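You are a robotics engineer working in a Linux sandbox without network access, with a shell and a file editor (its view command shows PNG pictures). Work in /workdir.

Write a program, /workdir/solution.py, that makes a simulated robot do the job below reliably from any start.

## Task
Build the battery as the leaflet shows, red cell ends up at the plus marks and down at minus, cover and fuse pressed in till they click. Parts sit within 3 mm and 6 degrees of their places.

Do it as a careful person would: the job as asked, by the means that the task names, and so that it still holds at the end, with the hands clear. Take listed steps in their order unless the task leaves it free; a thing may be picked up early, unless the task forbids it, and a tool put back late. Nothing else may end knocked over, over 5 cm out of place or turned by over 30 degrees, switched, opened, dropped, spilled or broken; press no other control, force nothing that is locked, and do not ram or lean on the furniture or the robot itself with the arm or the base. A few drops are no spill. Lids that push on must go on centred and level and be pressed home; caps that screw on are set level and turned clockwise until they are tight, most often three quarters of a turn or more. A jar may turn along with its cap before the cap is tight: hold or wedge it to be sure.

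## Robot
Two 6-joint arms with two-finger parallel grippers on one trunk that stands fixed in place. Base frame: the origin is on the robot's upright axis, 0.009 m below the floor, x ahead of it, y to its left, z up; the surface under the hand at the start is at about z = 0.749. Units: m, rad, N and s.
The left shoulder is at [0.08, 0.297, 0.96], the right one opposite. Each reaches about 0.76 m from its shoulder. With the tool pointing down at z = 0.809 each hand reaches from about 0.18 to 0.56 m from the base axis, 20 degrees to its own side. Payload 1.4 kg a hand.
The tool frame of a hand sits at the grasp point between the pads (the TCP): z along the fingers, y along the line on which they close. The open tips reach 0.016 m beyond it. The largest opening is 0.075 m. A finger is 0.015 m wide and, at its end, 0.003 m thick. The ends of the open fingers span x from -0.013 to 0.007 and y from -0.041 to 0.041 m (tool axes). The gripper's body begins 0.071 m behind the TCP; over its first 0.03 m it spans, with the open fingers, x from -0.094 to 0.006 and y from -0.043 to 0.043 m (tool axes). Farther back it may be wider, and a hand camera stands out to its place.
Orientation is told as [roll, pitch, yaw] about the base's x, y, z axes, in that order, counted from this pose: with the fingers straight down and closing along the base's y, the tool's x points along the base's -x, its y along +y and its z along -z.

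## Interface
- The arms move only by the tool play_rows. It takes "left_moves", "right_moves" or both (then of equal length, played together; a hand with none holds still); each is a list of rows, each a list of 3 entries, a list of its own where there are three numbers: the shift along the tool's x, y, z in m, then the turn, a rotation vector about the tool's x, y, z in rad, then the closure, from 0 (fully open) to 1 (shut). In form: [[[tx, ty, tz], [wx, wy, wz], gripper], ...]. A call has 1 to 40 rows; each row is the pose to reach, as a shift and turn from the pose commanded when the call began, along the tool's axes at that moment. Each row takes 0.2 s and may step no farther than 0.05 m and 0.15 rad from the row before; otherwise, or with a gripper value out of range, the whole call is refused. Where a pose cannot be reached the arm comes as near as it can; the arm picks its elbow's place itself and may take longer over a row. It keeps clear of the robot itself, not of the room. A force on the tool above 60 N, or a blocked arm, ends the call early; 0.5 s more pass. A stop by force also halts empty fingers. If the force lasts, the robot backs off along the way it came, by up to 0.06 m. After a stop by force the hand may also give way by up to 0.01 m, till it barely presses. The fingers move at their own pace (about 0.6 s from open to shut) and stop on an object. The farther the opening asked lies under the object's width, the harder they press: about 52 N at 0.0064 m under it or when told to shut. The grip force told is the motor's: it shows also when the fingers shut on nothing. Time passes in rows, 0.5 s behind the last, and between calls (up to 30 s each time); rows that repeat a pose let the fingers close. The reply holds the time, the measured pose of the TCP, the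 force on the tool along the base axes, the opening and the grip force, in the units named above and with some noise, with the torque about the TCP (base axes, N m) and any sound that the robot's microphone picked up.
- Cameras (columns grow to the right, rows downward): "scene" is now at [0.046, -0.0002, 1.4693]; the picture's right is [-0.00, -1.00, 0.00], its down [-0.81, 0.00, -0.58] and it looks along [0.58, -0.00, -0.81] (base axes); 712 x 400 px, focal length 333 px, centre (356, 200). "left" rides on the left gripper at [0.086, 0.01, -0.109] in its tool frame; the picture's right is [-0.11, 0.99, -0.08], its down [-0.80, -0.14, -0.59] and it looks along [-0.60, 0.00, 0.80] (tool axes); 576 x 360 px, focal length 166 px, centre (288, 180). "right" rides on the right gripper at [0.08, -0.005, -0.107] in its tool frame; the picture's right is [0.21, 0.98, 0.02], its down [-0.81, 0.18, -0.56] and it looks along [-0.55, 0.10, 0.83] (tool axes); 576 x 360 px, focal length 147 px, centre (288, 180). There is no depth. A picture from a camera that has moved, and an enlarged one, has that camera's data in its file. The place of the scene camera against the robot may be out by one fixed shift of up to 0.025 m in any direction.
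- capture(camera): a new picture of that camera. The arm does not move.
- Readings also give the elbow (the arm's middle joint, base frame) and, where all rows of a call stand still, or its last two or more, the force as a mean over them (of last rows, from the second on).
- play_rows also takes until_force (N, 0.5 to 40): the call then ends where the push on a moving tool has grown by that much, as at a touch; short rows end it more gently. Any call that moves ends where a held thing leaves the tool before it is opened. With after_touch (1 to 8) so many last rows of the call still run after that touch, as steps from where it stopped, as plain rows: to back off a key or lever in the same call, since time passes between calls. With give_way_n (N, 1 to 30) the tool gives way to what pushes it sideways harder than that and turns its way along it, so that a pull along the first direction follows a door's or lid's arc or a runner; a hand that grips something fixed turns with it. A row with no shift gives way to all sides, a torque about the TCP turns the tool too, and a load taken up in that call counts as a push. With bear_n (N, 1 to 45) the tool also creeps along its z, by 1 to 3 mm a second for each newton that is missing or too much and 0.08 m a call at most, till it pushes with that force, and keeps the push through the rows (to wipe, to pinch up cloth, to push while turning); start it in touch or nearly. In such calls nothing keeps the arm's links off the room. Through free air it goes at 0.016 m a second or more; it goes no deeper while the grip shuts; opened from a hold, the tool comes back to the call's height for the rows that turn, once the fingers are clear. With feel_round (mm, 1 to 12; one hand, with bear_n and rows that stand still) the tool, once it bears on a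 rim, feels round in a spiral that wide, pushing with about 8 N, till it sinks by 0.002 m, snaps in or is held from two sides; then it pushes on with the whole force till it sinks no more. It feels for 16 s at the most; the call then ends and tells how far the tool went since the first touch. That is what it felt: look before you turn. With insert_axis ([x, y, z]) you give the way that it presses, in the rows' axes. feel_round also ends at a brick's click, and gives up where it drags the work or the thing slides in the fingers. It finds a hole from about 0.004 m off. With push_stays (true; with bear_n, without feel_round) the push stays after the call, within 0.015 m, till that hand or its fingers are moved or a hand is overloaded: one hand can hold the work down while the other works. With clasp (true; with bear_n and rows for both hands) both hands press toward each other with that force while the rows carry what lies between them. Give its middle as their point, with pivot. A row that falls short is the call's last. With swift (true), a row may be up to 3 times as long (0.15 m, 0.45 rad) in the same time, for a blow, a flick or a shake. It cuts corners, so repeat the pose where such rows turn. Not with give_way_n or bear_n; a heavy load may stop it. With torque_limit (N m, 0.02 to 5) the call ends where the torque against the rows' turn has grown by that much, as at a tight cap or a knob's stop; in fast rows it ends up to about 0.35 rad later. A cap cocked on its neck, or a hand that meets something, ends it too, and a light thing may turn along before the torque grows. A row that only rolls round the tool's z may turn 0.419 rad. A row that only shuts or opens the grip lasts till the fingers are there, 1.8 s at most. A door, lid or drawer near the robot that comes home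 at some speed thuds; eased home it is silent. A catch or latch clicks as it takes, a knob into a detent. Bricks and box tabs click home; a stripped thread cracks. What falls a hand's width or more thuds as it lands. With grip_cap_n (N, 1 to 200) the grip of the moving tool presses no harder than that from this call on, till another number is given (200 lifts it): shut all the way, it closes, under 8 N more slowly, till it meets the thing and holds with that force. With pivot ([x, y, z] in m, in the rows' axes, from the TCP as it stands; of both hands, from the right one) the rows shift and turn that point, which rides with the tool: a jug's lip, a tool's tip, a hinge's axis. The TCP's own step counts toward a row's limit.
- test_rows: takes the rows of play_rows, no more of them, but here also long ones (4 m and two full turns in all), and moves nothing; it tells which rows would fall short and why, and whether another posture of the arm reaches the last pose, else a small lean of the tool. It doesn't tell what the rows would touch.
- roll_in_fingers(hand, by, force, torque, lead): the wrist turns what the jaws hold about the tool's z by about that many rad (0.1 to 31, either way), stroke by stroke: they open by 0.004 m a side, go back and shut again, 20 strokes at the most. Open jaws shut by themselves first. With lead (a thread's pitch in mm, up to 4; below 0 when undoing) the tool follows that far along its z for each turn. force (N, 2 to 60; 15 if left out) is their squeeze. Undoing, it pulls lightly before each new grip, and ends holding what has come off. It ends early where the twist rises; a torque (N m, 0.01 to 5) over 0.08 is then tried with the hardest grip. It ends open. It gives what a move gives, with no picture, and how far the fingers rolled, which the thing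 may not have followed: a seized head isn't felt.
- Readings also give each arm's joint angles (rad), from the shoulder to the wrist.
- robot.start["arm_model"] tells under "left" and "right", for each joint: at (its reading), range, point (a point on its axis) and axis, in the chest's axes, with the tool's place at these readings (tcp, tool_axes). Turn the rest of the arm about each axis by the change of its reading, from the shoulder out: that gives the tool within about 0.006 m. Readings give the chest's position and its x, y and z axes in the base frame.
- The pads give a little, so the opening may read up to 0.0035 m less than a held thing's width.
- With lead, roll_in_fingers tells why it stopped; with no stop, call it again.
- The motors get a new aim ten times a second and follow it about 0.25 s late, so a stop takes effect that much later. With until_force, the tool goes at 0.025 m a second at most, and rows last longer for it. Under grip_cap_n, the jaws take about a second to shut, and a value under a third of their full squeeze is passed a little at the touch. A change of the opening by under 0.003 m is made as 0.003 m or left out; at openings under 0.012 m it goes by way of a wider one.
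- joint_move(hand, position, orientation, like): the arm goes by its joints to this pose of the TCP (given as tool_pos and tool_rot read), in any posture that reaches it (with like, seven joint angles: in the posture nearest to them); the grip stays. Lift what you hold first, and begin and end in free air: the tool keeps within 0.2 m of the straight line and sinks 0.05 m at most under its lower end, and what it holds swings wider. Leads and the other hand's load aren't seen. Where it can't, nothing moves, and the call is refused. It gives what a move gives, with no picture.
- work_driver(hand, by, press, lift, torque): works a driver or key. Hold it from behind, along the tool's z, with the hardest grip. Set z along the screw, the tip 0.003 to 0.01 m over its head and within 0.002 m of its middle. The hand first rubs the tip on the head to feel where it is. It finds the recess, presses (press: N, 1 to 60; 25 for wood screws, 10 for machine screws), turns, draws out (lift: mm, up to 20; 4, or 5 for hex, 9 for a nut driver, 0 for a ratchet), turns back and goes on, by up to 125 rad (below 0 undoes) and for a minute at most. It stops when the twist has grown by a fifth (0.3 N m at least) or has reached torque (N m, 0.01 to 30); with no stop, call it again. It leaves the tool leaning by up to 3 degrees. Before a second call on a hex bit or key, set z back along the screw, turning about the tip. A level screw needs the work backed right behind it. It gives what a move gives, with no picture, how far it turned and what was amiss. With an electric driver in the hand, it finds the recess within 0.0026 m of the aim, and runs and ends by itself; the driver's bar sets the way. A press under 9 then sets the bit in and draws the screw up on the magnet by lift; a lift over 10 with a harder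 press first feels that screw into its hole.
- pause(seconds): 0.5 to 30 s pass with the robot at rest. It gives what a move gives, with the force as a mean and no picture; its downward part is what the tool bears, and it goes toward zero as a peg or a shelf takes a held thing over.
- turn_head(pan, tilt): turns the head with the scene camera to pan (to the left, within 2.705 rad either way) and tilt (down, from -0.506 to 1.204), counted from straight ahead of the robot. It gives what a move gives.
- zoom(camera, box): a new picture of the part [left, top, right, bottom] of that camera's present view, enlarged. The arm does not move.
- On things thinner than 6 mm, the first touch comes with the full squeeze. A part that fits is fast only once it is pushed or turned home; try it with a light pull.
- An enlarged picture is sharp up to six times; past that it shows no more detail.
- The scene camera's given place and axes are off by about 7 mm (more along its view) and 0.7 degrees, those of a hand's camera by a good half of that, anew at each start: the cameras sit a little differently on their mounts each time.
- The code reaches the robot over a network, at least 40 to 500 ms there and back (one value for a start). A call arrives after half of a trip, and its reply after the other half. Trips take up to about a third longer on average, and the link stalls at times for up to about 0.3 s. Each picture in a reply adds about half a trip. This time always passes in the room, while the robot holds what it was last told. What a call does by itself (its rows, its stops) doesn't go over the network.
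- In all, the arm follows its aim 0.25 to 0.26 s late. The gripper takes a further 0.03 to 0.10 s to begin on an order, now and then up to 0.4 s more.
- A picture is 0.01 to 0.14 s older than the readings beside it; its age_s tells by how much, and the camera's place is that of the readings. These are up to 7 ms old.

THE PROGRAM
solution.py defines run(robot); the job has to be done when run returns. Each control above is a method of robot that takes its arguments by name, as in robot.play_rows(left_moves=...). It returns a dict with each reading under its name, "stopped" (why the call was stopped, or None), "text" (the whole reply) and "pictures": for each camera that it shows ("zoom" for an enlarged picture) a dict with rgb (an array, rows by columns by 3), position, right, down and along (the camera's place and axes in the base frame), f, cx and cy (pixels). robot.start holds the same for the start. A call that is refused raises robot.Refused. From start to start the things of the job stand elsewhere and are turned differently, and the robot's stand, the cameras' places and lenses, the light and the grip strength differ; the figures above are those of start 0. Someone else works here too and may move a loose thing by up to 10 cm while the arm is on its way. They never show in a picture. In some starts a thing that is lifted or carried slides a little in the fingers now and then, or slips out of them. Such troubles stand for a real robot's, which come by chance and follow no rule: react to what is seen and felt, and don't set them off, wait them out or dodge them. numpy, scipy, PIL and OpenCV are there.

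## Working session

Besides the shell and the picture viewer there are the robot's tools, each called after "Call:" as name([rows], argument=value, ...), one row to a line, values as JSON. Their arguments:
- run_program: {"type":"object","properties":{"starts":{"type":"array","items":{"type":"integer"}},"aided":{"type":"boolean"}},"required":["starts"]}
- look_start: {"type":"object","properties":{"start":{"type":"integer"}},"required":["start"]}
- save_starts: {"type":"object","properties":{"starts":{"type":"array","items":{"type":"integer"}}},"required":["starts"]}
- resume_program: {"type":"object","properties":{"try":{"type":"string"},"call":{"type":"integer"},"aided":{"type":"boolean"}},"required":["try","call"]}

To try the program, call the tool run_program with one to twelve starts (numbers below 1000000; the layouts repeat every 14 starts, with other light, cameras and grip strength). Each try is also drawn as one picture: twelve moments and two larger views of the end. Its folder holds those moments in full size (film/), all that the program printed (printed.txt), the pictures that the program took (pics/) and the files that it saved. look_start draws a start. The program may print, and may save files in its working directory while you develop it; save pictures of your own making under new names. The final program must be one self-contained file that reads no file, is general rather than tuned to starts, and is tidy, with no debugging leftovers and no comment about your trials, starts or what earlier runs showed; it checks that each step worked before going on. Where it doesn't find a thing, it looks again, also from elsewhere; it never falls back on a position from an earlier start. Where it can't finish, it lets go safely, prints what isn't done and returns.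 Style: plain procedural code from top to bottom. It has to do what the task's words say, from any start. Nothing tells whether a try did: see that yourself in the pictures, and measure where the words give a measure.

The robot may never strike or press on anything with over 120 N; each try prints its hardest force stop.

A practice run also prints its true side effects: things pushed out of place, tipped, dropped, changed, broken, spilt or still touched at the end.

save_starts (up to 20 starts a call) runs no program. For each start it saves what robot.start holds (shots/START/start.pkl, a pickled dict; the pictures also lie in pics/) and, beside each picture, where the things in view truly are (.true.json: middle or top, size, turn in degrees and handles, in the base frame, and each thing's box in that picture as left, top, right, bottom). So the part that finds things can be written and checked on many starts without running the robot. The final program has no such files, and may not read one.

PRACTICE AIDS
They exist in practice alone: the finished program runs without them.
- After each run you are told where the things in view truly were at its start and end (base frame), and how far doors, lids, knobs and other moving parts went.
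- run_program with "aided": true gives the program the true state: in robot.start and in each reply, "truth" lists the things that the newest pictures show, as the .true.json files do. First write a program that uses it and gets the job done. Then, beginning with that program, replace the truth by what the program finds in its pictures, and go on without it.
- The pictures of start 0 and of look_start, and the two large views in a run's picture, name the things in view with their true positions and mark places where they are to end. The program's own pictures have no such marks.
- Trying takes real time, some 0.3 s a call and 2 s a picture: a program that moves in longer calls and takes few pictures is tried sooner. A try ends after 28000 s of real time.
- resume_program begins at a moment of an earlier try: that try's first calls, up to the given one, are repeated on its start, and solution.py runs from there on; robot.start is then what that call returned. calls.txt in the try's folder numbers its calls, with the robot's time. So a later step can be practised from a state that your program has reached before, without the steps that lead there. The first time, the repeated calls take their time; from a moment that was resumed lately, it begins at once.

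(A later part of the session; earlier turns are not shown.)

```bash
cd /workdir && cat src/3_vision.py src/4_calib.py
```

```text
# ---------------------------------------------------------------- cameras and edges

def camera_pose(picture):
    axes = np.c_[picture["right"], picture["down"], picture["along"]]
    return np.array(picture["position"], float), Rotation.from_matrix(axes).as_matrix()


def nudged(pose, x):
    """The pose shifted by x[:3] and turned about itself by x[3:6]."""
    return pose[0] + x[:3], turn(x[3:6]) @ pose[1]


def hand_camera(hand, pose):
    return compose(pose, nudged(ARM[hand]["mount"], ARM[hand]["mount_error"]))


def project(view, points):
    d = (np.asarray(points, float) - view["pose"][0]) @ view["pose"][1]
    return view["centre"] + view["f"] * d[..., :2] / np.maximum(d[..., 2:], 1e-4)


def on_level(view, pixels, z):
    """Where the rays of these pixels meet the height z."""
    flat = (np.asarray(pixels, float) - view["centre"]) / view["f"]
    rays = np.concatenate([flat, np.ones_like(flat[..., :1])], -1) @ view["pose"][1].T
    return view["pose"][0] + rays * (z - view["pose"][0][2]) / np.minimum(rays[..., 2:], -1e-3)


def as_view(picture, camera):
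    """A picture with the best known pose of its camera."""
    view = {"camera": camera, "f": picture["f"], "centre": np.array([picture["cx"], picture["cy"]]),
            "image": cv2.GaussianBlur(picture["rgb"].astype(np.float32), (0, 0), 0.8)}
    if camera == "scene":
        view["pose"] = KIT["camera"]
    else:
        view["q"] = ARM[camera]["q"] = inverse(camera, compose(camera_pose(picture), invert(ARM[camera]["mount"])))
        view["pose"] = hand_camera(camera, true_pose(camera))
    return view


def whole_view(camera, pose=None):
    if camera == "scene":
        return {"pose": KIT["camera"], "f": KIT["f"], "centre": np.array([356.0, 200.0])}
    return {"pose": hand_camera(camera, pose or true_pose(camera)), "f": ARM[camera]["f"], "centre": np.array([288.0, 180.0])}


def look(robot, camera, points):
    """An enlarged picture that holds the given points."""
    view = whole_view(camera)
    size = 2 * view["centre"]
    pixels = project(view, points)
    half = size / 2 * min(1.0, max(1 / 6, *(np.ptp(pixels, axis=0) / size)))
    middle = np.clip((pixels.min(0) + pixels.max(0)) / 2, half, size - half)
    box = [int(round(c)) for c in (*(middle - half), *(middle + half))]
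    return as_view(robot.zoom(camera=camera, box=box)["pictures"]["zoom"], camera)


def look_at(robot, camera, point, detail=2.2):
    """A picture around the point, with about so many pixels to the millimetre."""
    view = whole_view(camera)
    span = view["pose"][1][:, :2] @ view["centre"] / (1000 * detail)
    return look(robot, camera, [point - span, point + span])


def sample(image, pixels):
    at = (pixels - 0.5).astype(np.float32)
    return cv2.remap(image, at[..., 0], at[..., 1], cv2.INTER_LINEAR, borderMode=cv2.BORDER_REPLICATE)


def in_picture(view, pixels, border=2):
    return np.all((pixels > border) & (pixels < np.array(view["image"].shape[1::-1]) - border), axis=-1)


# An outline has a row for each of its points: place, direction (the inside is on its left), and how the
# colour changes from inside to outside (zeros where any change will do).

def circle(x, y, z, radius, n=16, change=(0, 0, 0)):
    a = (np.arange(n) + 0.5) * 2 * np.pi / n
    return np.c_[x + radius * np.cos(a), y + radius * np.sin(a), np.full(n, z), -np.sin(a), np.cos(a), np.zeros(n),
                 np.tile(change, (n, 1))]


def line(a, b, step=4.0, change=(0, 0, 0)):
    a, b = np.array(a, float), np.array(b, float)
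    n = max(2, int(norm(b - a) / step))
    return np.c_[a + np.outer((np.arange(n) + 0.5) / n, b - a), np.tile(np.r_[unit(b - a), change], (n, 1))]


def rectangle(x, y, z, dx, dy, step=4.0, change=(0, 0, 0)):
    c = [(x + dx, y - dy, z), (x + dx, y + dy, z), (x - dx, y + dy, z), (x - dx, y - dy, z)]
    return np.vstack([line(c[i], c[(i + 1) % 4], step, change) for i in range(4)])


def at(pose, millimetres):
    """Points given in a part's own millimetres, in the base frame."""
    return pose[0] + KIT["scale"] * np.asarray(millimetres, float) @ pose[1].T


def within(pose, points):
    """Points of the base frame, in a part's own millimetres."""
    return (points - pose[0]) @ pose[1] / KIT["scale"]


def corners(low, high):
    return np.array(list(itertools.product(*zip(low, high))), float)


def placed(outline, pose):
    return np.c_[at(pose, outline[:, :3]), outline[:, 3:6] @ pose[1].T, outline[:, 6:]]


def traced(view, outline):
    """The outline in the picture: its pixels, and the directions along it and outward across it."""
    pixels = project(view, outline[:, :3])
    along = project(view, outline[:, :3] + 1e-4 * outline[:, 3:6]) - pixels
    along /= np.linalg.norm(along, axis=1, keepdims=True) + 1e-12
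    return pixels, along, np.c_[-along[:, 1], along[:, 0]]


def contrast(view, outline, pixels, across):
    """How plainly, from 0 to 1, the outline's edges show at these pixels."""
    slope = sample(view["image"], pixels + across) - sample(view["image"], pixels - across)
    return np.clip(np.where(outline[:, 6:].any(1), (slope * outline[:, 6:]).sum(-1), np.abs(slope).mean(-1)) / 20, 0, 1)


def best_shift(view, outline, reach):
    """The shift in the picture, within reach, that lays the whole outline best on edges."""
    if len(outline) < 12:
        return np.zeros(2)
    pixels, _, across = traced(view, outline)
    shifts = np.array(list(itertools.product(np.linspace(-reach, reach, 19), repeat=2)))
    scores = contrast(view, outline, pixels + shifts[:, None], 1.5 * across).sum(1)
    return shifts[np.argmax((scores + 3) * (1 - 0.15 * (shifts ** 2).sum(1) / reach ** 2))]


def find_edges(view, outline, seen, reach):
    """Searches across the outline. Gives the edge pixels, their normals and how well each was seen."""
    pixels, along, across = traced(view, outline)
    if reach > 8:
        pixels, reach = pixels + best_shift(view, outline[seen & in_picture(view, pixels)], reach), 5
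    offsets = np.arange(-reach - 1.5, reach + 1.6, 0.5)
    grid = pixels[:, None] + offsets[None, :, None] * across[:, None]
    profile = sum(sample(view["image"], grid + k * along[:, None]) for k in (-1.2, 0, 1.2)) / 3
    slope, offsets, change = profile[:, 2:] - profile[:, :-2], offsets[1:-1], outline[:, 6:9]
    slope = np.where(change.any(1)[:, None], np.einsum("nok,nk->no", slope, change), np.linalg.norm(slope, axis=2) / 1.7)
    peaks = (slope[:, 1:-1] >= slope[:, :-2]) & (slope[:, 1:-1] > slope[:, 2:])
    score = np.sqrt(np.maximum(slope[:, 1:-1] * peaks - 1.0, 0)) * np.exp(-0.5 * (offsets[1:-1] / (0.8 * reach)) ** 2)
    k, i = score.argmax(1) + 1, np.arange(len(outline))
    a, b, c = slope[i, k - 1], slope[i, k], slope[i, k + 1]
    found = offsets[k] + 0.25 * np.clip((a - c) / np.minimum(a - 2 * b + c, -1e-6), -1, 1)
    weight = np.clip((b - 1.5) / 5.0, 0, 1) * (score.max(1) > 0) * in_picture(view, pixels)
    return pixels + found[:, None] * across, across, weight


def fit_edges(model, spread, reaches=(6, 4, 3, 2), start=None):
    """Finds the x, expected within spread of zero, at which model(x) lies on the pictures' edges.

    model(x) lists (view, outline, which of its points can be seen). Gives x, its covariance, which
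    points are in sight and which lie on an edge.
    """
    spread = np.array(spread, float)
    x = np.zeros(len(spread)) if start is None else np.array(start, float)
    for reach in reaches:
        parts = model(x)
        edges = [find_edges(*part, reach) for part in parts]
        shown = np.concatenate([seen & in_picture(view, project(view, outline[:, :3])) for view, outline, seen in parts])
        weight = np.concatenate([e[2] for e in edges]) * shown

        def misses(y):
            return np.concatenate([((project(view, outline[:, :3]) - e[0]) * e[1]).sum(1)
                                   for (view, outline, _), e in zip(model(y), edges)])

        miss = misses(x)
        J = np.stack([(misses(x + d) - miss) / 1e-3 for d in np.diag(spread * 1e-3)], 1)
        step = np.zeros(len(x))
        for width in (1.2, 0.8, 0.5, 0.4, 0.4):
            w = weight / (1 + ((miss + J @ step) / (width * reach)) ** 2) ** 2
            H = J.T @ (J * w[:, None]) + np.eye(len(x))
            step = -np.linalg.solve(H, J.T @ (w * miss) + x / spread)
        x = x + step * spread
    hits = (np.abs(miss + J @ step) < 0.5 * reach) & (weight > 0.2)
    KIT["last_fit"] = (model(x), shown, hits)  # DEV
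    return x, np.linalg.inv(H) * np.outer(spread, spread), shown, hits


# ---------------------------------------------------------------- the kit board and the calibration

POCKETS = [(u, v) for u in (11, -11) for v in (44, 22, 0, -22, -44)]
LABEL_U, BASE_TOP = -72.2, 26.0
BRIGHTER, DARKER = (0.33, 0.33, 0.33), (-0.33, -0.33, -0.33)
LABEL = np.vstack([circle(LABEL_U + u, v + 0.3, 0.7, 9.18, 16, (0, 1, 0)) for u, v in POCKETS]
                  + [rectangle(LABEL_U, 0.3, 0.7, 25.1, 58.1, 5, (-1, 0, 0))])
POCKET_RIMS = np.vstack([circle(u, v, BASE_TOP, 10.1, 16, BRIGHTER) for u, v in POCKETS])
BASE_EDGE = rectangle(0, 0, BASE_TOP, 23.6, 56.7, 4, DARKER)
FRONT_EDGE = line((-140.2, 300, 0.4), (-140.2, -300, 0.4), 10, (0, 0, -1))
FAR_EDGES = np.array([point for point in rectangle(0, 0, 0.4, 138.6, 299.25, 10, (0.7, 0, -0.7)) if point[0] > -138])


def landmarks(view):
    """The board's outlines. Of the pockets' rims only the near halves are sharp; the far ones show a chamfer."""
    near = np.cross(within(KIT["board"], view["pose"][0]) - POCKET_RIMS[:, :3], POCKET_RIMS[:, 3:6])[:, 2] > 0
    return np.vstack([LABEL, POCKET_RIMS[near], BASE_EDGE, FRONT_EDGE] + [FAR_EDGES] * (view["camera"] == "scene"))


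def label_guesses(view, board, reach, turns, step):
    """Where the label may be within reach (mm) of its place on the given board: pixels of its corners."""
    u, v = np.meshgrid(np.arange(-reach - 36, reach + 37, step), np.arange(-reach - 70, reach + 71, step), indexing="ij")
    flat = sample(cv2.GaussianBlur(view["image"][..., 1], (0, 0), 0.8), project(view, at(board, np.stack([u + LABEL_U, v, 0 * u], -1))))
    a, b = np.meshgrid(np.arange(-36, 37, step), np.arange(-70, 71, step), indexing="ij")
    guesses = []
    for size, angle in itertools.product((0.92, 0.96, 1.0, 1.04, 1.08), turns):
        s, t = (a * np.cos(angle) + b * np.sin(angle)) / size, (b * np.cos(angle) - a * np.sin(angle)) / size
        white = (np.abs(s) < 25) & (np.abs(t) < 58)
        for pu, pv in POCKETS:
            white &= np.hypot(s - pu, t - pv) > 9.2
        _, score, _, (j, i) = cv2.minMaxLoc(cv2.matchTemplate(flat, cv2.GaussianBlur(white.astype(np.float32), (0, 0), 0.7), cv2.TM_CCOEFF_NORMED))
        middle = np.array([u[i, 0] + 36 + LABEL_U, v[0, j] + 70, 0])
        guesses.append((score, project(view, at(board, middle + size * corners((-25, -58, 0), (25, 58, 0)) @ rz(angle).T))))
    guesses.sort(key=lambda g: -g[0])
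    return [pixels for _, pixels in guesses[:3]]


def locate_camera(view, reach=90, turns=np.radians(np.arange(-12, 13, 3))):
    """The camera's pose against the board, from a rough guess: (pose, covariance, share of edges met)."""
    spread = np.array([0.02] * 3 + [0.1] * 3)
    board = KIT["board"]
    label, outline = at(board, corners((LABEL_U - 25, -58, 0), (LABEL_U + 25, 58, 0))), placed(landmarks(view), board)
    seen = ~hidden(view["pose"][0], outline[:, :3], solids_of(KIT["built"]))

    def fit(start, reaches):
        x, cover, shown, hits = fit_edges(lambda x: [(dict(view, pose=nudged(view["pose"], x)), outline, seen)],
                                          3 * spread, reaches, start)
        return x, cover, hits.sum() / max(shown.sum(), 200)

    fits = []
    for pixels in label_guesses(view, board, reach, turns, 2.0):
        x = least_squares(lambda x: np.r_[(project(dict(view, pose=nudged(view["pose"], x)), label) - pixels).ravel() / 6,
                                          x / spread], np.zeros(6)).x
        x = fit(x, (8, 6, 4, 3))[0]
        column = np.r_[22 * KIT["scale"] * board[1][:, 1], 0, 0, 0]
        fits += [fit(x + k * column, (4, 3, 2, 2)) for k in range(-2, 3)]
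        if max(f[2] for f in fits) > 0.7:
            break
    x, cover, share = max(fits, key=lambda f: f[2])
    return nudged(view["pose"], x), cover, share


def slid(pose, x):
    """The pose shifted by x[:2] and turned by x[2] on the level."""
    return pose[0] + [x[0], x[1], 0], rz(x[2]) @ pose[1]


def put_board(board):
    """Notes that the board now lies at this pose, and with it all that is on it."""
    change = compose(board, invert(KIT["board"]))
    for part in others(None):
        if on_board(middle_of(part)):
            part["pose"] = compose(change, part["pose"])
    KIT["board"] = board


def find_board(robot):
    """Looks for the label anywhere in front of the robot, and sets the board and the scene camera by it."""
    ahead = np.array([0.5, -0.05, KIT["board"][0][2]]), np.eye(3)
    view = look(robot, "scene", at(ahead, corners((-230, -420, 0), (270, 380, 0))))
    for pixels in label_guesses(view, ahead, 260, np.radians(np.arange(-24, 25, 4)), 2.0):
        points = on_level(view, pixels, ahead[0][2])
        R = rz(heading(points[2] - points[0]) - np.pi / 2)
        rough = at((points.mean(0), R), (-LABEL_U, 0, 0)), R
        put_board(rough)
        camera, _, share = locate_camera(view, 30)
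        print("board", share)  # DEV
        if share > 0.55:
            p, R = compose(view["pose"], compose(invert(camera), rough))
            put_board((on_level(view, project(view, p), ahead[0][2]), rz(heading(R[:, 0]))))
            KIT["camera"] = compose(KIT["board"], compose(invert(rough), camera))
            return True
    return False


FINGER_END = np.array([0.005, 0.001, 0.0153])
TERM_SPREAD = np.array([[0.025, 0.008, 0.008, 0.035, 0.02, 0.05], [0, 0.0005, 0.0015, 0.004, 0.015, 0]])
MOUNT_SPREAD = np.array([0.003] * 3 + [0.007] * 3)
# Poses of the left hand from which its camera sees the label: place, bearing, lean and roll.
LABEL_VIEWS = [((0.34, 0.2, 0.92), -1.0, 0.0, 0.0), ((0.35, 0.05, 0.92), -0.7, 0.3, 0.6), ((0.46, -0.06, 0.93), -0.7, 0.6, 0.9),
               ((0.46, 0.08, 0.93), -1.3, 0.6, 0.0), ((0.42, 0.15, 1.05), -0.4, 0.5, 0.0)]
JOINT_SCATTER = np.array([0.001, 0.001, 0.001, 0.002, 0.003, 0.003])


def sight_fingertips(view, hand):
    """Notes the directions in which the hand's camera sees the ends of its own fingers."""
    arm, pose = ARM[hand], true_pose(hand)
    shade = 2 * view["image"][..., 0] - view["image"][..., 2]
    pixels = np.stack(np.indices(shade.shape)[::-1], -1) + 0.5
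    for side in (-1, 1):
        end = (FINGER_END + [0, arm["width"] / 2, 0]) * [1, side, 1]
        tip, behind = project(view, [pose[0] + pose[1] @ end, pose[0] + pose[1] @ (end - [0.002, -0.002 * side, 0.02])])
        near = np.linalg.norm(pixels - tip, axis=-1) < 0.09 * view["f"]
        dark = pixels[near & (shade < np.percentile(shade[near], (5, 50)).mean())]
        depth = (dark - tip) @ unit(tip - behind)
        if len(dark) > 30 and depth.max() < 0.075 * view["f"]:
            arm["tips"].append((end, (dark[depth > depth.max() - 0.006 * view["f"]].mean(0) - view["centre"]) / view["f"]))


def sight_label(view, hand):
    """Notes where the hand's camera is against the board at these joint angles."""
    pose, cover, share = locate_camera(view)
    print("sight", hand, round(share, 2))  # DEV
    if share > 0.45:
        ARM[hand]["sightings"].append({"q": view["q"], "pose": pose, "cover": cover, "new": True})


def calibrate():
    """Fits the board's place and size, the joints' errors and the cameras' mounts to all that was sighted."""
    origin = KIT["board"][0]
    sightings = [(hand, seen) for hand, arm in ARM.items() for seen in arm["sightings"]]
    arm_spread = np.r_[TERM_SPREAD.ravel(), MOUNT_SPREAD]
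    spread = np.r_[0.03, 0.03, 0.03, 0.03, 0.05 if all(seen["new"] for _, seen in sightings) else 0, arm_spread, arm_spread]
    weights = []
    for hand, seen in sightings:
        J = jacobian(hand, seen["q"], ARM[hand]["mount"][0]) * JOINT_SCATTER
        weights.append(np.linalg.inv(np.linalg.cholesky(2 * seen["cover"] + J @ J.T)))

    def corrected(pose, x):
        return origin + x[:3] + (1 + x[4]) * rz(x[3]) @ (pose[0] - origin), rz(x[3]) @ pose[1]

    def misses(y):
        x, out = y * spread, []
        own = dict(zip(ARM, x[5:].reshape(2, -1)))
        mounts = {hand: nudged(arm["mount"], own[hand][12:]) for hand, arm in ARM.items()}
        for (hand, seen), W in zip(sightings, weights):
            q = seen["q"] + joint_error(USUAL_TERMS + own[hand][:12].reshape(2, 6), seen["q"])
            a, b = compose(forward(hand, q), mounts[hand]), corrected(seen["pose"], x * seen["new"])
            out.append(W @ np.r_[a[0] - b[0], turn_vector(a[1] @ b[1].T)])
        out += [(project({"pose": mounts[hand], "f": 1, "centre": 0}, end) - seen) / 0.002 for hand in ARM for end, seen in ARM[hand]["tips"]]
        return np.concatenate(out + [y])

    y = np.zeros(len(spread))
    for _ in sightings:
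        y = least_squares(misses, least_squares(misses, y, loss="soft_l1", f_scale=4).x, loss="cauchy", f_scale=4).x
        errors = np.linalg.norm(misses(y)[:6 * len(sightings)].reshape(-1, 6), axis=1)
        print("sighting errors", errors.round())  # DEV
        if errors.max() < 14:
            break
        weights[errors.argmax()] *= 0
    x = y * spread
    KIT.update(board=corrected(KIT["board"], x), camera=corrected(KIT["camera"], x), scale=KIT["scale"] * (1 + x[4]))
    for (hand, arm), own in zip(ARM.items(), x[5:].reshape(2, -1)):
        kept = [dict(seen, pose=corrected(seen["pose"], x * seen["new"]), new=False)
                for (whose, seen), W in zip(sightings, weights) if whose == hand and W.any()]
        arm.update(terms=USUAL_TERMS + own[:12].reshape(2, 6), mount_error=own[12:], local=np.zeros(6), sightings=kept)
    print("calibrated", KIT["board"][0], np.degrees(heading(KIT["board"][1][:, 0])).round(2), round(KIT["scale"] * 1000, 4), x[:4])  # DEV


def sight_board(robot, views):
    """Shows the label to each hand's camera from its resting place and from these poses, and calibrates."""
    along = np.array([0.4, 0.6, 0.0]) * (KIT["board"][0] - [0.58, 0.0, 0.0])
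    for hand, side in SIDE.items():
        routes = []
        for place, bearing, lean, roll in views:
            poses = [(np.multiply(place, (1, side, 1)) + share * along, tool_axes(side * bearing, lean, side * roll))
                     for share in (1.0, 0.7, 0.4, 0.0)]
            routes += [[motor_angles(hand, pose)] for pose in poses if reachable(hand, pose)][:1]
        for route in routes + [[rest_angles(hand)]]:
            glide(robot, {hand: route})
            sight_label(look(robot, hand, at(KIT["board"], corners((-130, -100, 0), (60, 100, 0)))), hand)
    calibrate()
    return all(len(arm["sightings"]) >= 3 for arm in ARM.values())


def sight_fingers(robot):
    """Shows each hand's camera its fingers over the bare table."""
    glide(robot, {hand: [motor_angles(hand, (np.array([0.24, 0.27 * side, 0.88]), DOWN))] for hand, side in SIDE.items()})
    for hand, opening in itertools.product(SIDE, (0.02, FULL_OPENING)):
        set_opening(robot, hand, opening)
        p, R = true_pose(hand)
        sight_fingertips(look(robot, hand, p + corners((0, -0.06, -0.01), (0, 0.06, 0.02)) @ R.T), hand)
    glide(robot, {hand: [rest_angles(hand)] for hand in SIDE})
```

```bash
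cd /workdir && cat src/5_shapes.py src/6_find.py
```

```text
# ---------------------------------------------------------------- shapes

# A part's y runs along the battery and its z points up as it is built in; a cell's z points to its red end.

def prism(x, y, radius, low, high):
    return np.vstack([circle(x, y, z, radius, 12)[:, :3] for z in (low, high)])


def block(x, y, dx, dy, low, high):
    return corners((x - dx, y - dy, low), (x + dx, y + dy, high))


BOARD_THICKNESS, HANDLE_V, HANDLE_TOP = 12.0, 289.0, 36.0
COVER_TOP, SOCKET_TOP = 68.8, 76.9
FIXTURES = ([block(0, 0, 23.5, 56.5, 0, BASE_TOP), block(0, 0, 26.5, 59.5, 0, 17.5), block(0, 0, 33, 66, 0, 6),
             block(0, 64, 8, 5, 0, 14), block(-100, -180, 6, 13, 0, 8), block(0, 0, 140, 300, -BOARD_THICKNESS, 0)]
            + [block(0, v, 58, 5, HANDLE_TOP - 8, HANDLE_TOP) for v in (-HANDLE_V, HANDLE_V)]
            + [block(u, v, 25, 4, 0, 8) for u in (-20, 70) for v in (-146, -234)]
            + [prism(u, v + 50 * k, 14, 0, 14) for u, v, n in ((-110, 105, 4), (-65, 130, 3), (-20, 105, 3)) for k in range(n)])
SOLIDS = {"cell": [prism(0, 0, 9, -32.2, 32.2)],
          "spacer": [block(0, 0, 23.5, 56.5, 0, 10.5), prism(0, 33, 2, 10.5, 17.5), prism(0, -33, 2, 10.5, 17.5)],
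          "contact board": [block(0, 0, 21, 54, 0, 1.6), block(0, 0, 8, 16, 1.6, 10.6)],
          "cover": [block(0, 0, 26.0, 59.2, 0, COVER_TOP), block(0, 0, 6.05, 13.1, COVER_TOP, SOCKET_TOP)],
          "fuse": [block(0, 0, 2.3, 9.4, 7, 18.9), block(0, 4.8, 0.45, 2.6, 0, 7), block(0, -4.8, 0.45, 2.6, 0, 7)]}
# For each kind: the height of its origin when built in, and how much higher it begins to engage,
# clears all that is built before it, and is in far enough to be let go.
SEATS = {"cell": (36.6, 21.9, 65.0, 17.0), "spacer": (61.5, 8.0, 8.0, 3.5), "contact board": (72.0, 7.0, 7.0, 3.5),
         "cover": (18.0, 54.0, 66.0, 5.0), "fuse": (87.9, 7.0, 7.0, 4.2)}
TEAL, ORANGE, GREEN, BLUE = np.array([[-0.7, 0.7, 0], [0.8, -0.4, -0.4], [-0.5, 1, -0.5], [-0.4, -0.4, 0.8]])
ANY = np.zeros(3)


def outward(outline, eye, middle):
    """Turns the outline's directions so that, seen from the eye, the middle is on its inside."""
    sign = np.sign((np.cross(outline[:, 3:6], eye - outline[:, :3]) * (outline[:, :3] - middle)).sum(1))
    return np.c_[outline[:, :3], outline[:, 3:6] * sign[:, None], outline[:, 6:]]


def block_outline(solid, eye, step, change, creases=False):
    ends, lines = (solid.min(0), solid.max(0)), []
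    facing = eye < ends[0], eye > ends[1]
    for axis, i, j in itertools.product(range(3), (0, 1), (0, 1)):
        a, b = (axis + 1) % 3, (axis + 2) % 3
        points = np.array(ends)
        points[:, a], points[:, b] = ends[i][a], ends[j][b]
        if facing[i][a] != facing[j][b] or (creases and facing[i][a]):
            lines.append(line(*points, step, ANY if facing[i][a] == facing[j][b] else change))
    return outward(np.vstack(lines), eye, solid.mean(0))


def cell_outline(eye):
    near_end, edge = np.sign(eye[2]), np.arccos(9 / max(norm(eye[:2]), 10))
    lines = []
    for side in (-1, 1):
        x, y, _ = rz(heading(eye) + side * edge) @ [9, 0, 0]
        lines += [line((x, y, -31), (x, y, 24), 3, -TEAL), line((x, y, 25), (x, y, 31.5), 3, TEAL)]
        rim = circle(0, 0, 32.25 * side, 8.75, 24, TEAL * side)
        toward = rim[:, :2] @ eye[:2] > 0
        lines.append(rim[~toward if side == near_end and abs(eye[2]) > 32.5 else toward])
    band = circle(0, 0, 24.5, 9, 24, -TEAL)
    disc = circle(0, 0, 32.5 * near_end, 4.0 if near_end > 0 else 7.2, 16, -TEAL * near_end)
    return np.vstack([outward(np.vstack(lines), eye, np.zeros(3)), outward(disc, eye, (0, 0, 32.5 * near_end)),
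                      outward(band[band[:, :2] @ unit(eye[:2]) > 2], eye, (0, 0, -1000))])


def part_outline(part, eye):
    """The edges that the part shows to an eye at this place in its own frame."""
    kind, solids = part["kind"], SOLIDS[part["kind"]]
    if kind == "cell":
        return cell_outline(eye)
    if kind == "spacer":
        return np.vstack([block_outline(solids[0], eye, 4, -ORANGE)]
                         + [circle(u, v, 10.5, 6.15, 10, (1, 0, -0.5)) for u, v in POCKETS])
    if kind == "contact board":
        return np.vstack([block_outline(solids[0], eye, 3, -GREEN), block_outline(solids[1], eye, 3, (0, 1, 0))]
                         + [rectangle(u, v, 1.7, 3.8, 8.2, 5, GREEN) for u in (-14.6, 14.6) for v in range(-40, 41, 20)])
    if kind == "cover":
        return np.vstack([block_outline(solids[0], eye, 4, ANY, True), block_outline(solids[1], eye, 2, ANY, True),
                          rectangle(0, 0, SOCKET_TOP, 2.0, 9.0, 2, BRIGHTER)])
    metal = (-1, 0, 0.5) if 0 < within(KIT["board"], part["pose"][0])[2] < 5 else ANY
    return np.vstack([block_outline(solids[0], eye, 1.5, -BLUE)] + [block_outline(s, eye, 1.5, metal) for s in solids[1:]])


def solids_of(parts):
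    return [at(part["pose"], solid) for part in parts for solid in SOLIDS[part["kind"]]]


def fixtures(sunk=0.0):
    return [at(KIT["board"], solid - sunk * UP) for solid in FIXTURES]


def others(part):
    return [other for other in KIT["loose"] + KIT["built"] if other is not part]


def built(kind):
    return [part for part in KIT["built"] if part["kind"] == kind]


def finger(side, opening, sections):
    return np.array([(x, side * (opening / 2 + y), z) for z, low, high, thick in sections for x in (low, high) for y in (0, thick)])


def gripper_solids(hand, opening):
    """The fingers, the body and the camera, in the tool's frame."""
    sections = [(TIP[2], -0.0065, 0.006, 0.003), (-0.012, -0.034, 0.007, 0.008), (-0.055, -0.095, 0.008, 0.024), (-0.075, -0.095, 0.008, 0.026)]
    camera, axes = ARM[hand]["mount"]
    return ([finger(side, opening, piece) for piece in (sections[:2], sections[1:]) for side in (-1, 1)]
            + [corners((-0.095, -0.046, -0.18), (0.008, 0.046, -0.064)), camera + corners((-0.013, -0.013, -0.025), (0.013, 0.013, 0)) @ axes.T])


def arm_solids(hand, camera):
    """What of this arm can stand in the way of that camera."""
    q, (p, R) = ARM[hand]["q"], true_pose(hand)
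    solids = [p + solid @ R.T for solid in gripper_solids(hand, ARM[hand]["width"])]
    if camera == hand:
        return solids[:5]
    joint = shoulder(hand)
    for length, angle in ((UPPER_ARM, q[1]), (FOREARM, q[1] + q[2] - CRANK), (WRIST, q[1:4].sum())):
        axes = rz(q[0]) @ ry(angle)
        solids.append(joint + corners((-0.045, -0.045, -0.04), (0.045, 0.045, length + 0.04)) @ axes.T)
        joint = joint + length * axes[:, 2]
    return solids


def hidden(eye, points, solids, behind=False):
    """Which points have one of the convex solids between them and the eye, or also behind them."""
    rays = eye - points
    rays /= np.linalg.norm(rays, axis=1, keepdims=True)
    out = np.zeros(len(points), bool)
    for solid in solids:
        if np.linalg.norm(np.cross(solid.mean(0) - points, rays), axis=1).min() > norm(np.ptp(solid, axis=0)) * 0.7:
            continue
        planes = ConvexHull(solid).equations
        rate = rays @ planes[:, :3].T + 1e-12
        t = -(points @ planes[:, :3].T + planes[:, 3] + 2e-4) / rate
        enter, leave = np.where(rate < 0, t, -1).max(1), np.where(rate > 0, t, 9).min(1)
        out |= (leave > enter) & (behind | (leave > 0)) & (enter < np.linalg.norm(eye - points, axis=1))
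    return out


def middle_of(part):
    return at(part["pose"], SOLIDS[part["kind"]][0].mean(0))


def on_board(points):
    return np.all(np.abs(within(KIT["board"], points)[..., :2]) < (140, 300), axis=-1)


def floor_height(points):
    """The height of the battery, the board or the table under these points."""
    on_battery = np.all(np.abs(within(KIT["board"], points)[..., :2]) < (26, 59), axis=-1)
    battery = SEATS["cover"][0] + COVER_TOP if built("cover") else BASE_TOP
    return KIT["board"][0][2] + KIT["scale"] * (battery * on_battery - BOARD_THICKNESS * ~on_board(points))


# ---------------------------------------------------------------- finding and measuring the parts

FLAT, ON_SIDE, ON_END, UPSIDE_DOWN = np.eye(3), ry(np.pi / 2), rx(np.pi / 2), ry(np.pi)
FACES = {"cell": [FLAT, UPSIDE_DOWN, ON_SIDE], "spacer": [FLAT], "contact board": [FLAT],
         "cover": [FLAT, ON_SIDE, ON_END], "fuse": [ON_SIDE, UPSIDE_DOWN, FLAT, ON_END]}
ON_RAILS = ("spacer", "contact board")
SEARCH = {"cell": (4, 2.0, 26), "spacer": (14, 2.0, 32), "contact board": (20, 2.2, 42), "cover": (18, 3.0, 48),
          "fuse": (4, 1.0, 7)}    # the size of the patch of colour, and the step and span of the search around it
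LYING = (0.003, 0.003, 0.0003, 0.01, 0.01, 0.08)    # how far a part may be from where it is thought to be
PROPPED = (0.004, 0.004, 0.003, 0.06, 0.06, 0.08)
STANDING_PROUD = (0.0007, 0.0007, 0.006, 0.02, 0.02, 0.015)
ASKEW = (0.004, 0.004, 0.004, 0.15, 0.15, 0.15)
IN_FINGERS = (0.003, 0.0006, 0.003, 0.015, 0.08, 0.015)
HEAD_SWAY = np.array([0.0005] * 3 + [0.001] * 3)
JOINT_SWAY = np.array([0.003, 0.003, 0.004, 0.006, 0.006, 0.006])


def screens(view, parts):
    return fixtures(sunk=1.5) + solids_of(parts) + [solid for hand in ARM for solid in arm_solids(hand, view["camera"])]


def visible_outline(view, part):
    outline = part_outline(part, within(part["pose"], view["pose"][0]))
    return outline, ~hidden(view["pose"][0], at(part["pose"], outline[:, :3]), screens(view, others(part) + [part]))


def visible_marks(view, part=None):
    """The outlines by which a camera is set right: the board's landmarks, and the cover once it is on."""
    eye = view["pose"][0]
    outline = np.vstack([placed(landmarks(view), KIT["board"])]
                        + [placed(part_outline(cover, within(cover["pose"], eye)), cover["pose"]) for cover in built("cover")])
    return outline, ~hidden(eye, outline[:, :3], screens(view, others(part) + [part] * bool(part)))


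def fit_part(views, part, spread, reaches=(6, 4, 3, 2), slack=False, holder=None):
    """Fits the part's pose to the pictures; pose and spread are in the base frame, or in that of the hand that holds it.

    With slack, the cameras are set right as well. Gives the pose, the corrections of the arms' joints, and the
    numbers of the part's outline points that were met and missed. The holder's own camera doesn't judge the distance.
    """
    pieces = []
    for k, view in enumerate(views):
        pieces += [(k, True, *visible_outline(view, part))] + ([(k, False, *visible_marks(view, part))] if slack else [])
    grip = holder and compose(invert(true_pose(holder)), part["pose"])

    def model(x):
        pose, moved, farther = nudged(part["pose"], x), list(views), np.zeros((len(views), 3))
        for k, y in enumerate(x[7:].reshape(-1, 6)):
            camera = views[k]["camera"]
            if camera == "scene":
                moved[k] = dict(views[k], pose=nudged(views[k]["pose"], y))
                continue
            tool = true_pose(camera, views[k]["q"] + y)
            moved[k] = dict(views[k], pose=hand_camera(camera, tool))
            if camera == holder:
                pose = compose(tool, compose((x[:3], turn(x[3:6])), grip))
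                farther[k] = x[6] * unit(middle_of(part) - views[k]["pose"][0])
        return [(moved[k], placed(outline, shifted(pose, farther[k])) if own else outline, seen) for k, own, outline, seen in pieces]

    sways = [HEAD_SWAY if view["camera"] == "scene" else JOINT_SWAY for view in views if slack]
    x, _, shown, hits = fit_edges(model, np.concatenate([spread, [0.01], *sways]), reaches)
    own = np.concatenate([np.full(len(outline), own) for _, own, outline, _ in pieces])
    pose = compose((x[:3], turn(x[3:6])), grip) if holder else nudged(part["pose"], x)
    corrections = {view["camera"]: y for view, y in zip(views, x[7:].reshape(-1, 6)) if view["camera"] in ARM}
    return pose, corrections, (hits & own).sum(), (shown & own & ~hits).sum()


def likeness(view, kind):
    """How much each pixel has the colour of this kind of part."""
    r, g, b = np.moveaxis(view["image"] + 12, -1, 0)
    if kind == "cell":
        return np.minimum((g - r) / (g + r), 0.5) * (b - r > 0.4 * (g - r)) * (b - r < 1.45 * (g - r))
    if kind == "cover":
        return -np.log(np.clip(view["image"].max(-1), 40, 150))
    if kind == "contact board":
        return np.maximum((g - np.maximum(r, b)) / (g + b), -0.03)
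    return (r - g) / (r + g) if kind == "spacer" else (b - g) / (b + g + 60)


def covered(view, solids, margin):
    """The pixels that these solids take up."""
    mask = np.zeros(view["image"].shape[:2], np.uint8)
    for solid in solids:
        cv2.fillConvexPoly(mask, cv2.convexHull(np.clip(project(view, solid), -9999, 9999).astype(np.int32)), 1)
    return cv2.dilate(mask, np.ones((2 * margin + 1,) * 2, np.uint8)) > 0


def likely_places(views, kind, size, height):
    """A grid at this height (mm) over board and table: its points, and how each stands out in the kind's colour."""
    u, v = np.meshgrid(np.arange(-300, 420, 2.0), np.arange(-540, 600, 2.0))
    points = at(KIT["board"], np.stack([u, v, 0 * u], -1))
    points[..., 2] = floor_height(points) + height * KIT["scale"]
    odds = np.where((np.abs(u) < 155) & (np.abs(v) < 315), 1.0, 0.6)
    values = []
    for view in views:
        blur = size * KIT["scale"] * view["f"] / norm(view["pose"][0] - KIT["board"][0])
        image = likeness(view, kind)
        if kind != "fuse":
            image[covered(view, fixtures()[:2] * (kind != "cell") + solids_of(others(None)), 3)] = np.median(image)
        image = cv2.GaussianBlur(image, (0, 0), blur)
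        image -= cv2.morphologyEx(image, cv2.MORPH_OPEN, np.ones((2 * int(4 * blur) + 1,) * 2, np.uint8))
        pixels = project(view, points)
        values.append(sample(image, pixels) * in_picture(view, pixels, 3 * blur))
    return points.reshape(-1, 3), (odds * np.max(values, 0)).ravel()


def try_poses(view, part, places, face, step):
    """The part in its likeliest poses with its middle at one of the places, on this face and turned any way."""
    middle = SOLIDS[part["kind"]][0].mean(0)
    eye, found = view["pose"][0], []
    turns = np.radians(np.arange(0, 360 if abs(face[2, 2]) < 0.5 else 5 if part["kind"] == "cell" else 180, 5))
    for R in [rz(angle) @ face for angle in turns]:
        pose = at((places.mean(0), R), -middle), R
        outline = placed(part_outline(dict(part, pose=pose), within(pose, eye)), pose)
        outline = outline[~hidden(eye, outline[:, :3], solids_of([dict(part, pose=pose)]))][::2]
        across = np.cross(outline[:, 3:6], unit(eye - pose[0]))
        across *= 0.7 * step * KIT["scale"] / (np.linalg.norm(across, axis=1, keepdims=True) + 1e-9)
        across = project(view, outline[:, :3] + across) - project(view, outline[:, :3])
        pixels = project(view, outline[:, :3] + (places - places.mean(0))[:, None])
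        scores = (contrast(view, outline, pixels, across) - 0.3).sum(1)
        found.append((scores.max(), shifted(pose, places[scores.argmax()] - places.mean(0))))
    poses = [pose for _, pose in sorted(found, key=lambda f: -f[0])]
    return [dict(part, pose=pose) for pose in poses[:3] + [pose for pose in poses if pose[1][:, 2] @ poses[0][1][:, 2] < -0.8][:1]]


def checked(views, part, sides=()):
    """The part with its pose refined from above and also scored from the side, or None if it is not there."""
    spread = PROPPED if part["kind"] in ON_RAILS or part.get("propped") else LYING
    pose, _, met, missed = fit_part([best_view(views, part["pose"][0])], part, spread, (5, 4, 3, 3))
    if met < max(20, (4 if part["kind"] in ON_RAILS else 1.7) * missed):
        return None
    part["pose"] = pose
    if any(norm(middle_of(part) - middle_of(other)) < 0.012 for other in others(part) if other["kind"] == part["kind"]):
        return None
    sides = sorted((view for view in sides if in_picture(view, project(view, middle_of(part)))), key=lambda view: norm(view["pose"][0] - pose[0]))
    more = fit_part(sides[:1], part, spread, (9, 4, 3, 3))[2:] if sides and part["kind"] != "cell" else (0, 0)
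    part.update(met=met + more[0], missed=missed + more[1])
    return part


def resting_height(kind, R):
    """How high (mm) the middle of the part's main body is when it lies turned so."""
    heights = [(solid @ R.T)[:, 2] for solid in SOLIDS[kind]]
    return heights[0].mean() - np.concatenate(heights).min()


def best_view(views, point):
    return min(views, key=lambda view: np.abs(project(view, point) / view["image"].shape[1::-1] - 0.5).max())


def find_part(views, sides, kind, tries):
    """One more part of this kind than those that are known, or None."""
    size, step, span = SEARCH[kind]
    level = resting_height(kind, FACES[kind][0])
    points, values = likely_places(views, kind, size, level)
    u, v = np.meshgrid(*[np.arange(-span, span, step)] * 2)
    found = []
    for _ in range(tries):
        peak = points[values.argmax()]
        values[np.linalg.norm(points - peak, axis=1) < 1.3 * span * KIT["scale"]] = 0
        view = best_view(views, peak)
        for face in FACES[kind]:
            height = resting_height(kind, face) + (6 if kind in ON_RAILS else 0)
            places = on_level(view, project(view, peak), peak[2] + (height - level) * KIT["scale"])
            places = places + np.c_[u.ravel(), v.ravel(), 0 * u.ravel()] * KIT["scale"]
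            places[:, 2] = floor_height(places) + height * KIT["scale"]
            found += [checked(views, part, sides) for part in try_poses(view, {"kind": kind}, places, face, step)]
            best = max(filter(None, found), key=lambda part: part["met"] - 2 * part["missed"], default=None)
            sure = best is not None and best["met"] > (2.5 if kind == "cell" else 4) * best["missed"]
            if sure and kind == "cell" and face is UPSIDE_DOWN:
                break
        if sure:
            break
    return best


def forget(part):
    for name in ("loose", "built"):
        KIT[name] = [other for other in KIT[name] if other is not part]


def missing(kind):
    return sum(part["kind"] == kind for part in others(None)) < (len(POCKETS) if kind == "cell" else 1)


def align_board(view):
    """Follows a small shift of the board in a picture from the head. Tells if its landmarks were met."""
    outline = landmarks(view)
    seen = visible_marks(view)[1][:len(outline)]
    x, _, shown, hits = fit_edges(lambda x: [(view, placed(outline, slid(KIT["board"], x)), seen)], (0.003, 0.003, 0.01), (10, 4, 3, 2))
    put_board(slid(KIT["board"], x))
    return hits.sum() > 0.55 * shown.sum()


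def correct_arm(view, correction):
    hand = view["camera"]
    ARM[hand]["local"] = ARM[hand]["local"] + correction
    view["pose"] = hand_camera(hand, true_pose(hand, view["q"]))


def align_hand(view):
    """Sets a hand's camera right by what it sees of the board."""
    hand, marks = view["camera"], visible_marks(view)
    correct_arm(view, fit_edges(lambda x: [(dict(view, pose=hand_camera(hand, true_pose(hand, view["q"] + x))), *marks)],
                                JOINT_SWAY, (12, 4, 3, 2))[0])


def survey(robot, wide):
    """Pictures from the head of the board and its surroundings, or, if wide, of all the table within reach."""
    tiles = [(0, 0), (0, 215), (0, -215)] + wide * [(u, v) for u in (0, 250) for v in range(-430, 431, 215) if u or abs(v) > 215]
    views = [look(robot, "scene", at(KIT["board"], corners((u - 240, v - 150, 0), (u + 190, v + 150, 0)))) for u, v in tiles]
    return views if align_board(views[0]) else None


def side_views(robot):
    """Pictures of the board from the resting hands."""
    views = [look(robot, hand, at(KIT["board"], [(u, side * v, z) for u in (-120, 140) for v in (0, 270) for z in (0, 70)]))
             for hand, side in SIDE.items()]
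    for view in views:
        align_hand(view)
    return views


def seek_missing(views, sides):
    for kind, tries in (("spacer", 2), ("contact board", 2), ("cell", 8), ("cover", 8), ("spacer", 10), ("contact board", 10), ("fuse", 12)):
        while missing(kind):
            part = find_part(views, sides, kind, tries)
            if part is None:
                break
            KIT["loose"].append(part)
            print("found", kind, within(KIT["board"], middle_of(part)).round(), part["pose"][1][:, 2].round(2), part["met"], part["missed"])  # DEV


def take_stock(robot, wide=False):
    """Brings the list of loose parts up to date: the known ones are checked, the missing ones sought."""
    views = survey(robot, wide) or (find_board(robot) and survey(robot, wide))
    if not views:
        return False
    for part in list(KIT["loose"]):
        if checked(views, part) is None:
            print("lost", part["kind"], within(KIT["board"], middle_of(part)).round())  # DEV
            forget(part)
    if any(map(missing, SOLIDS)):
        seek_missing(views, side_views(robot) + KIT.pop("near_views", []))
    return True
```

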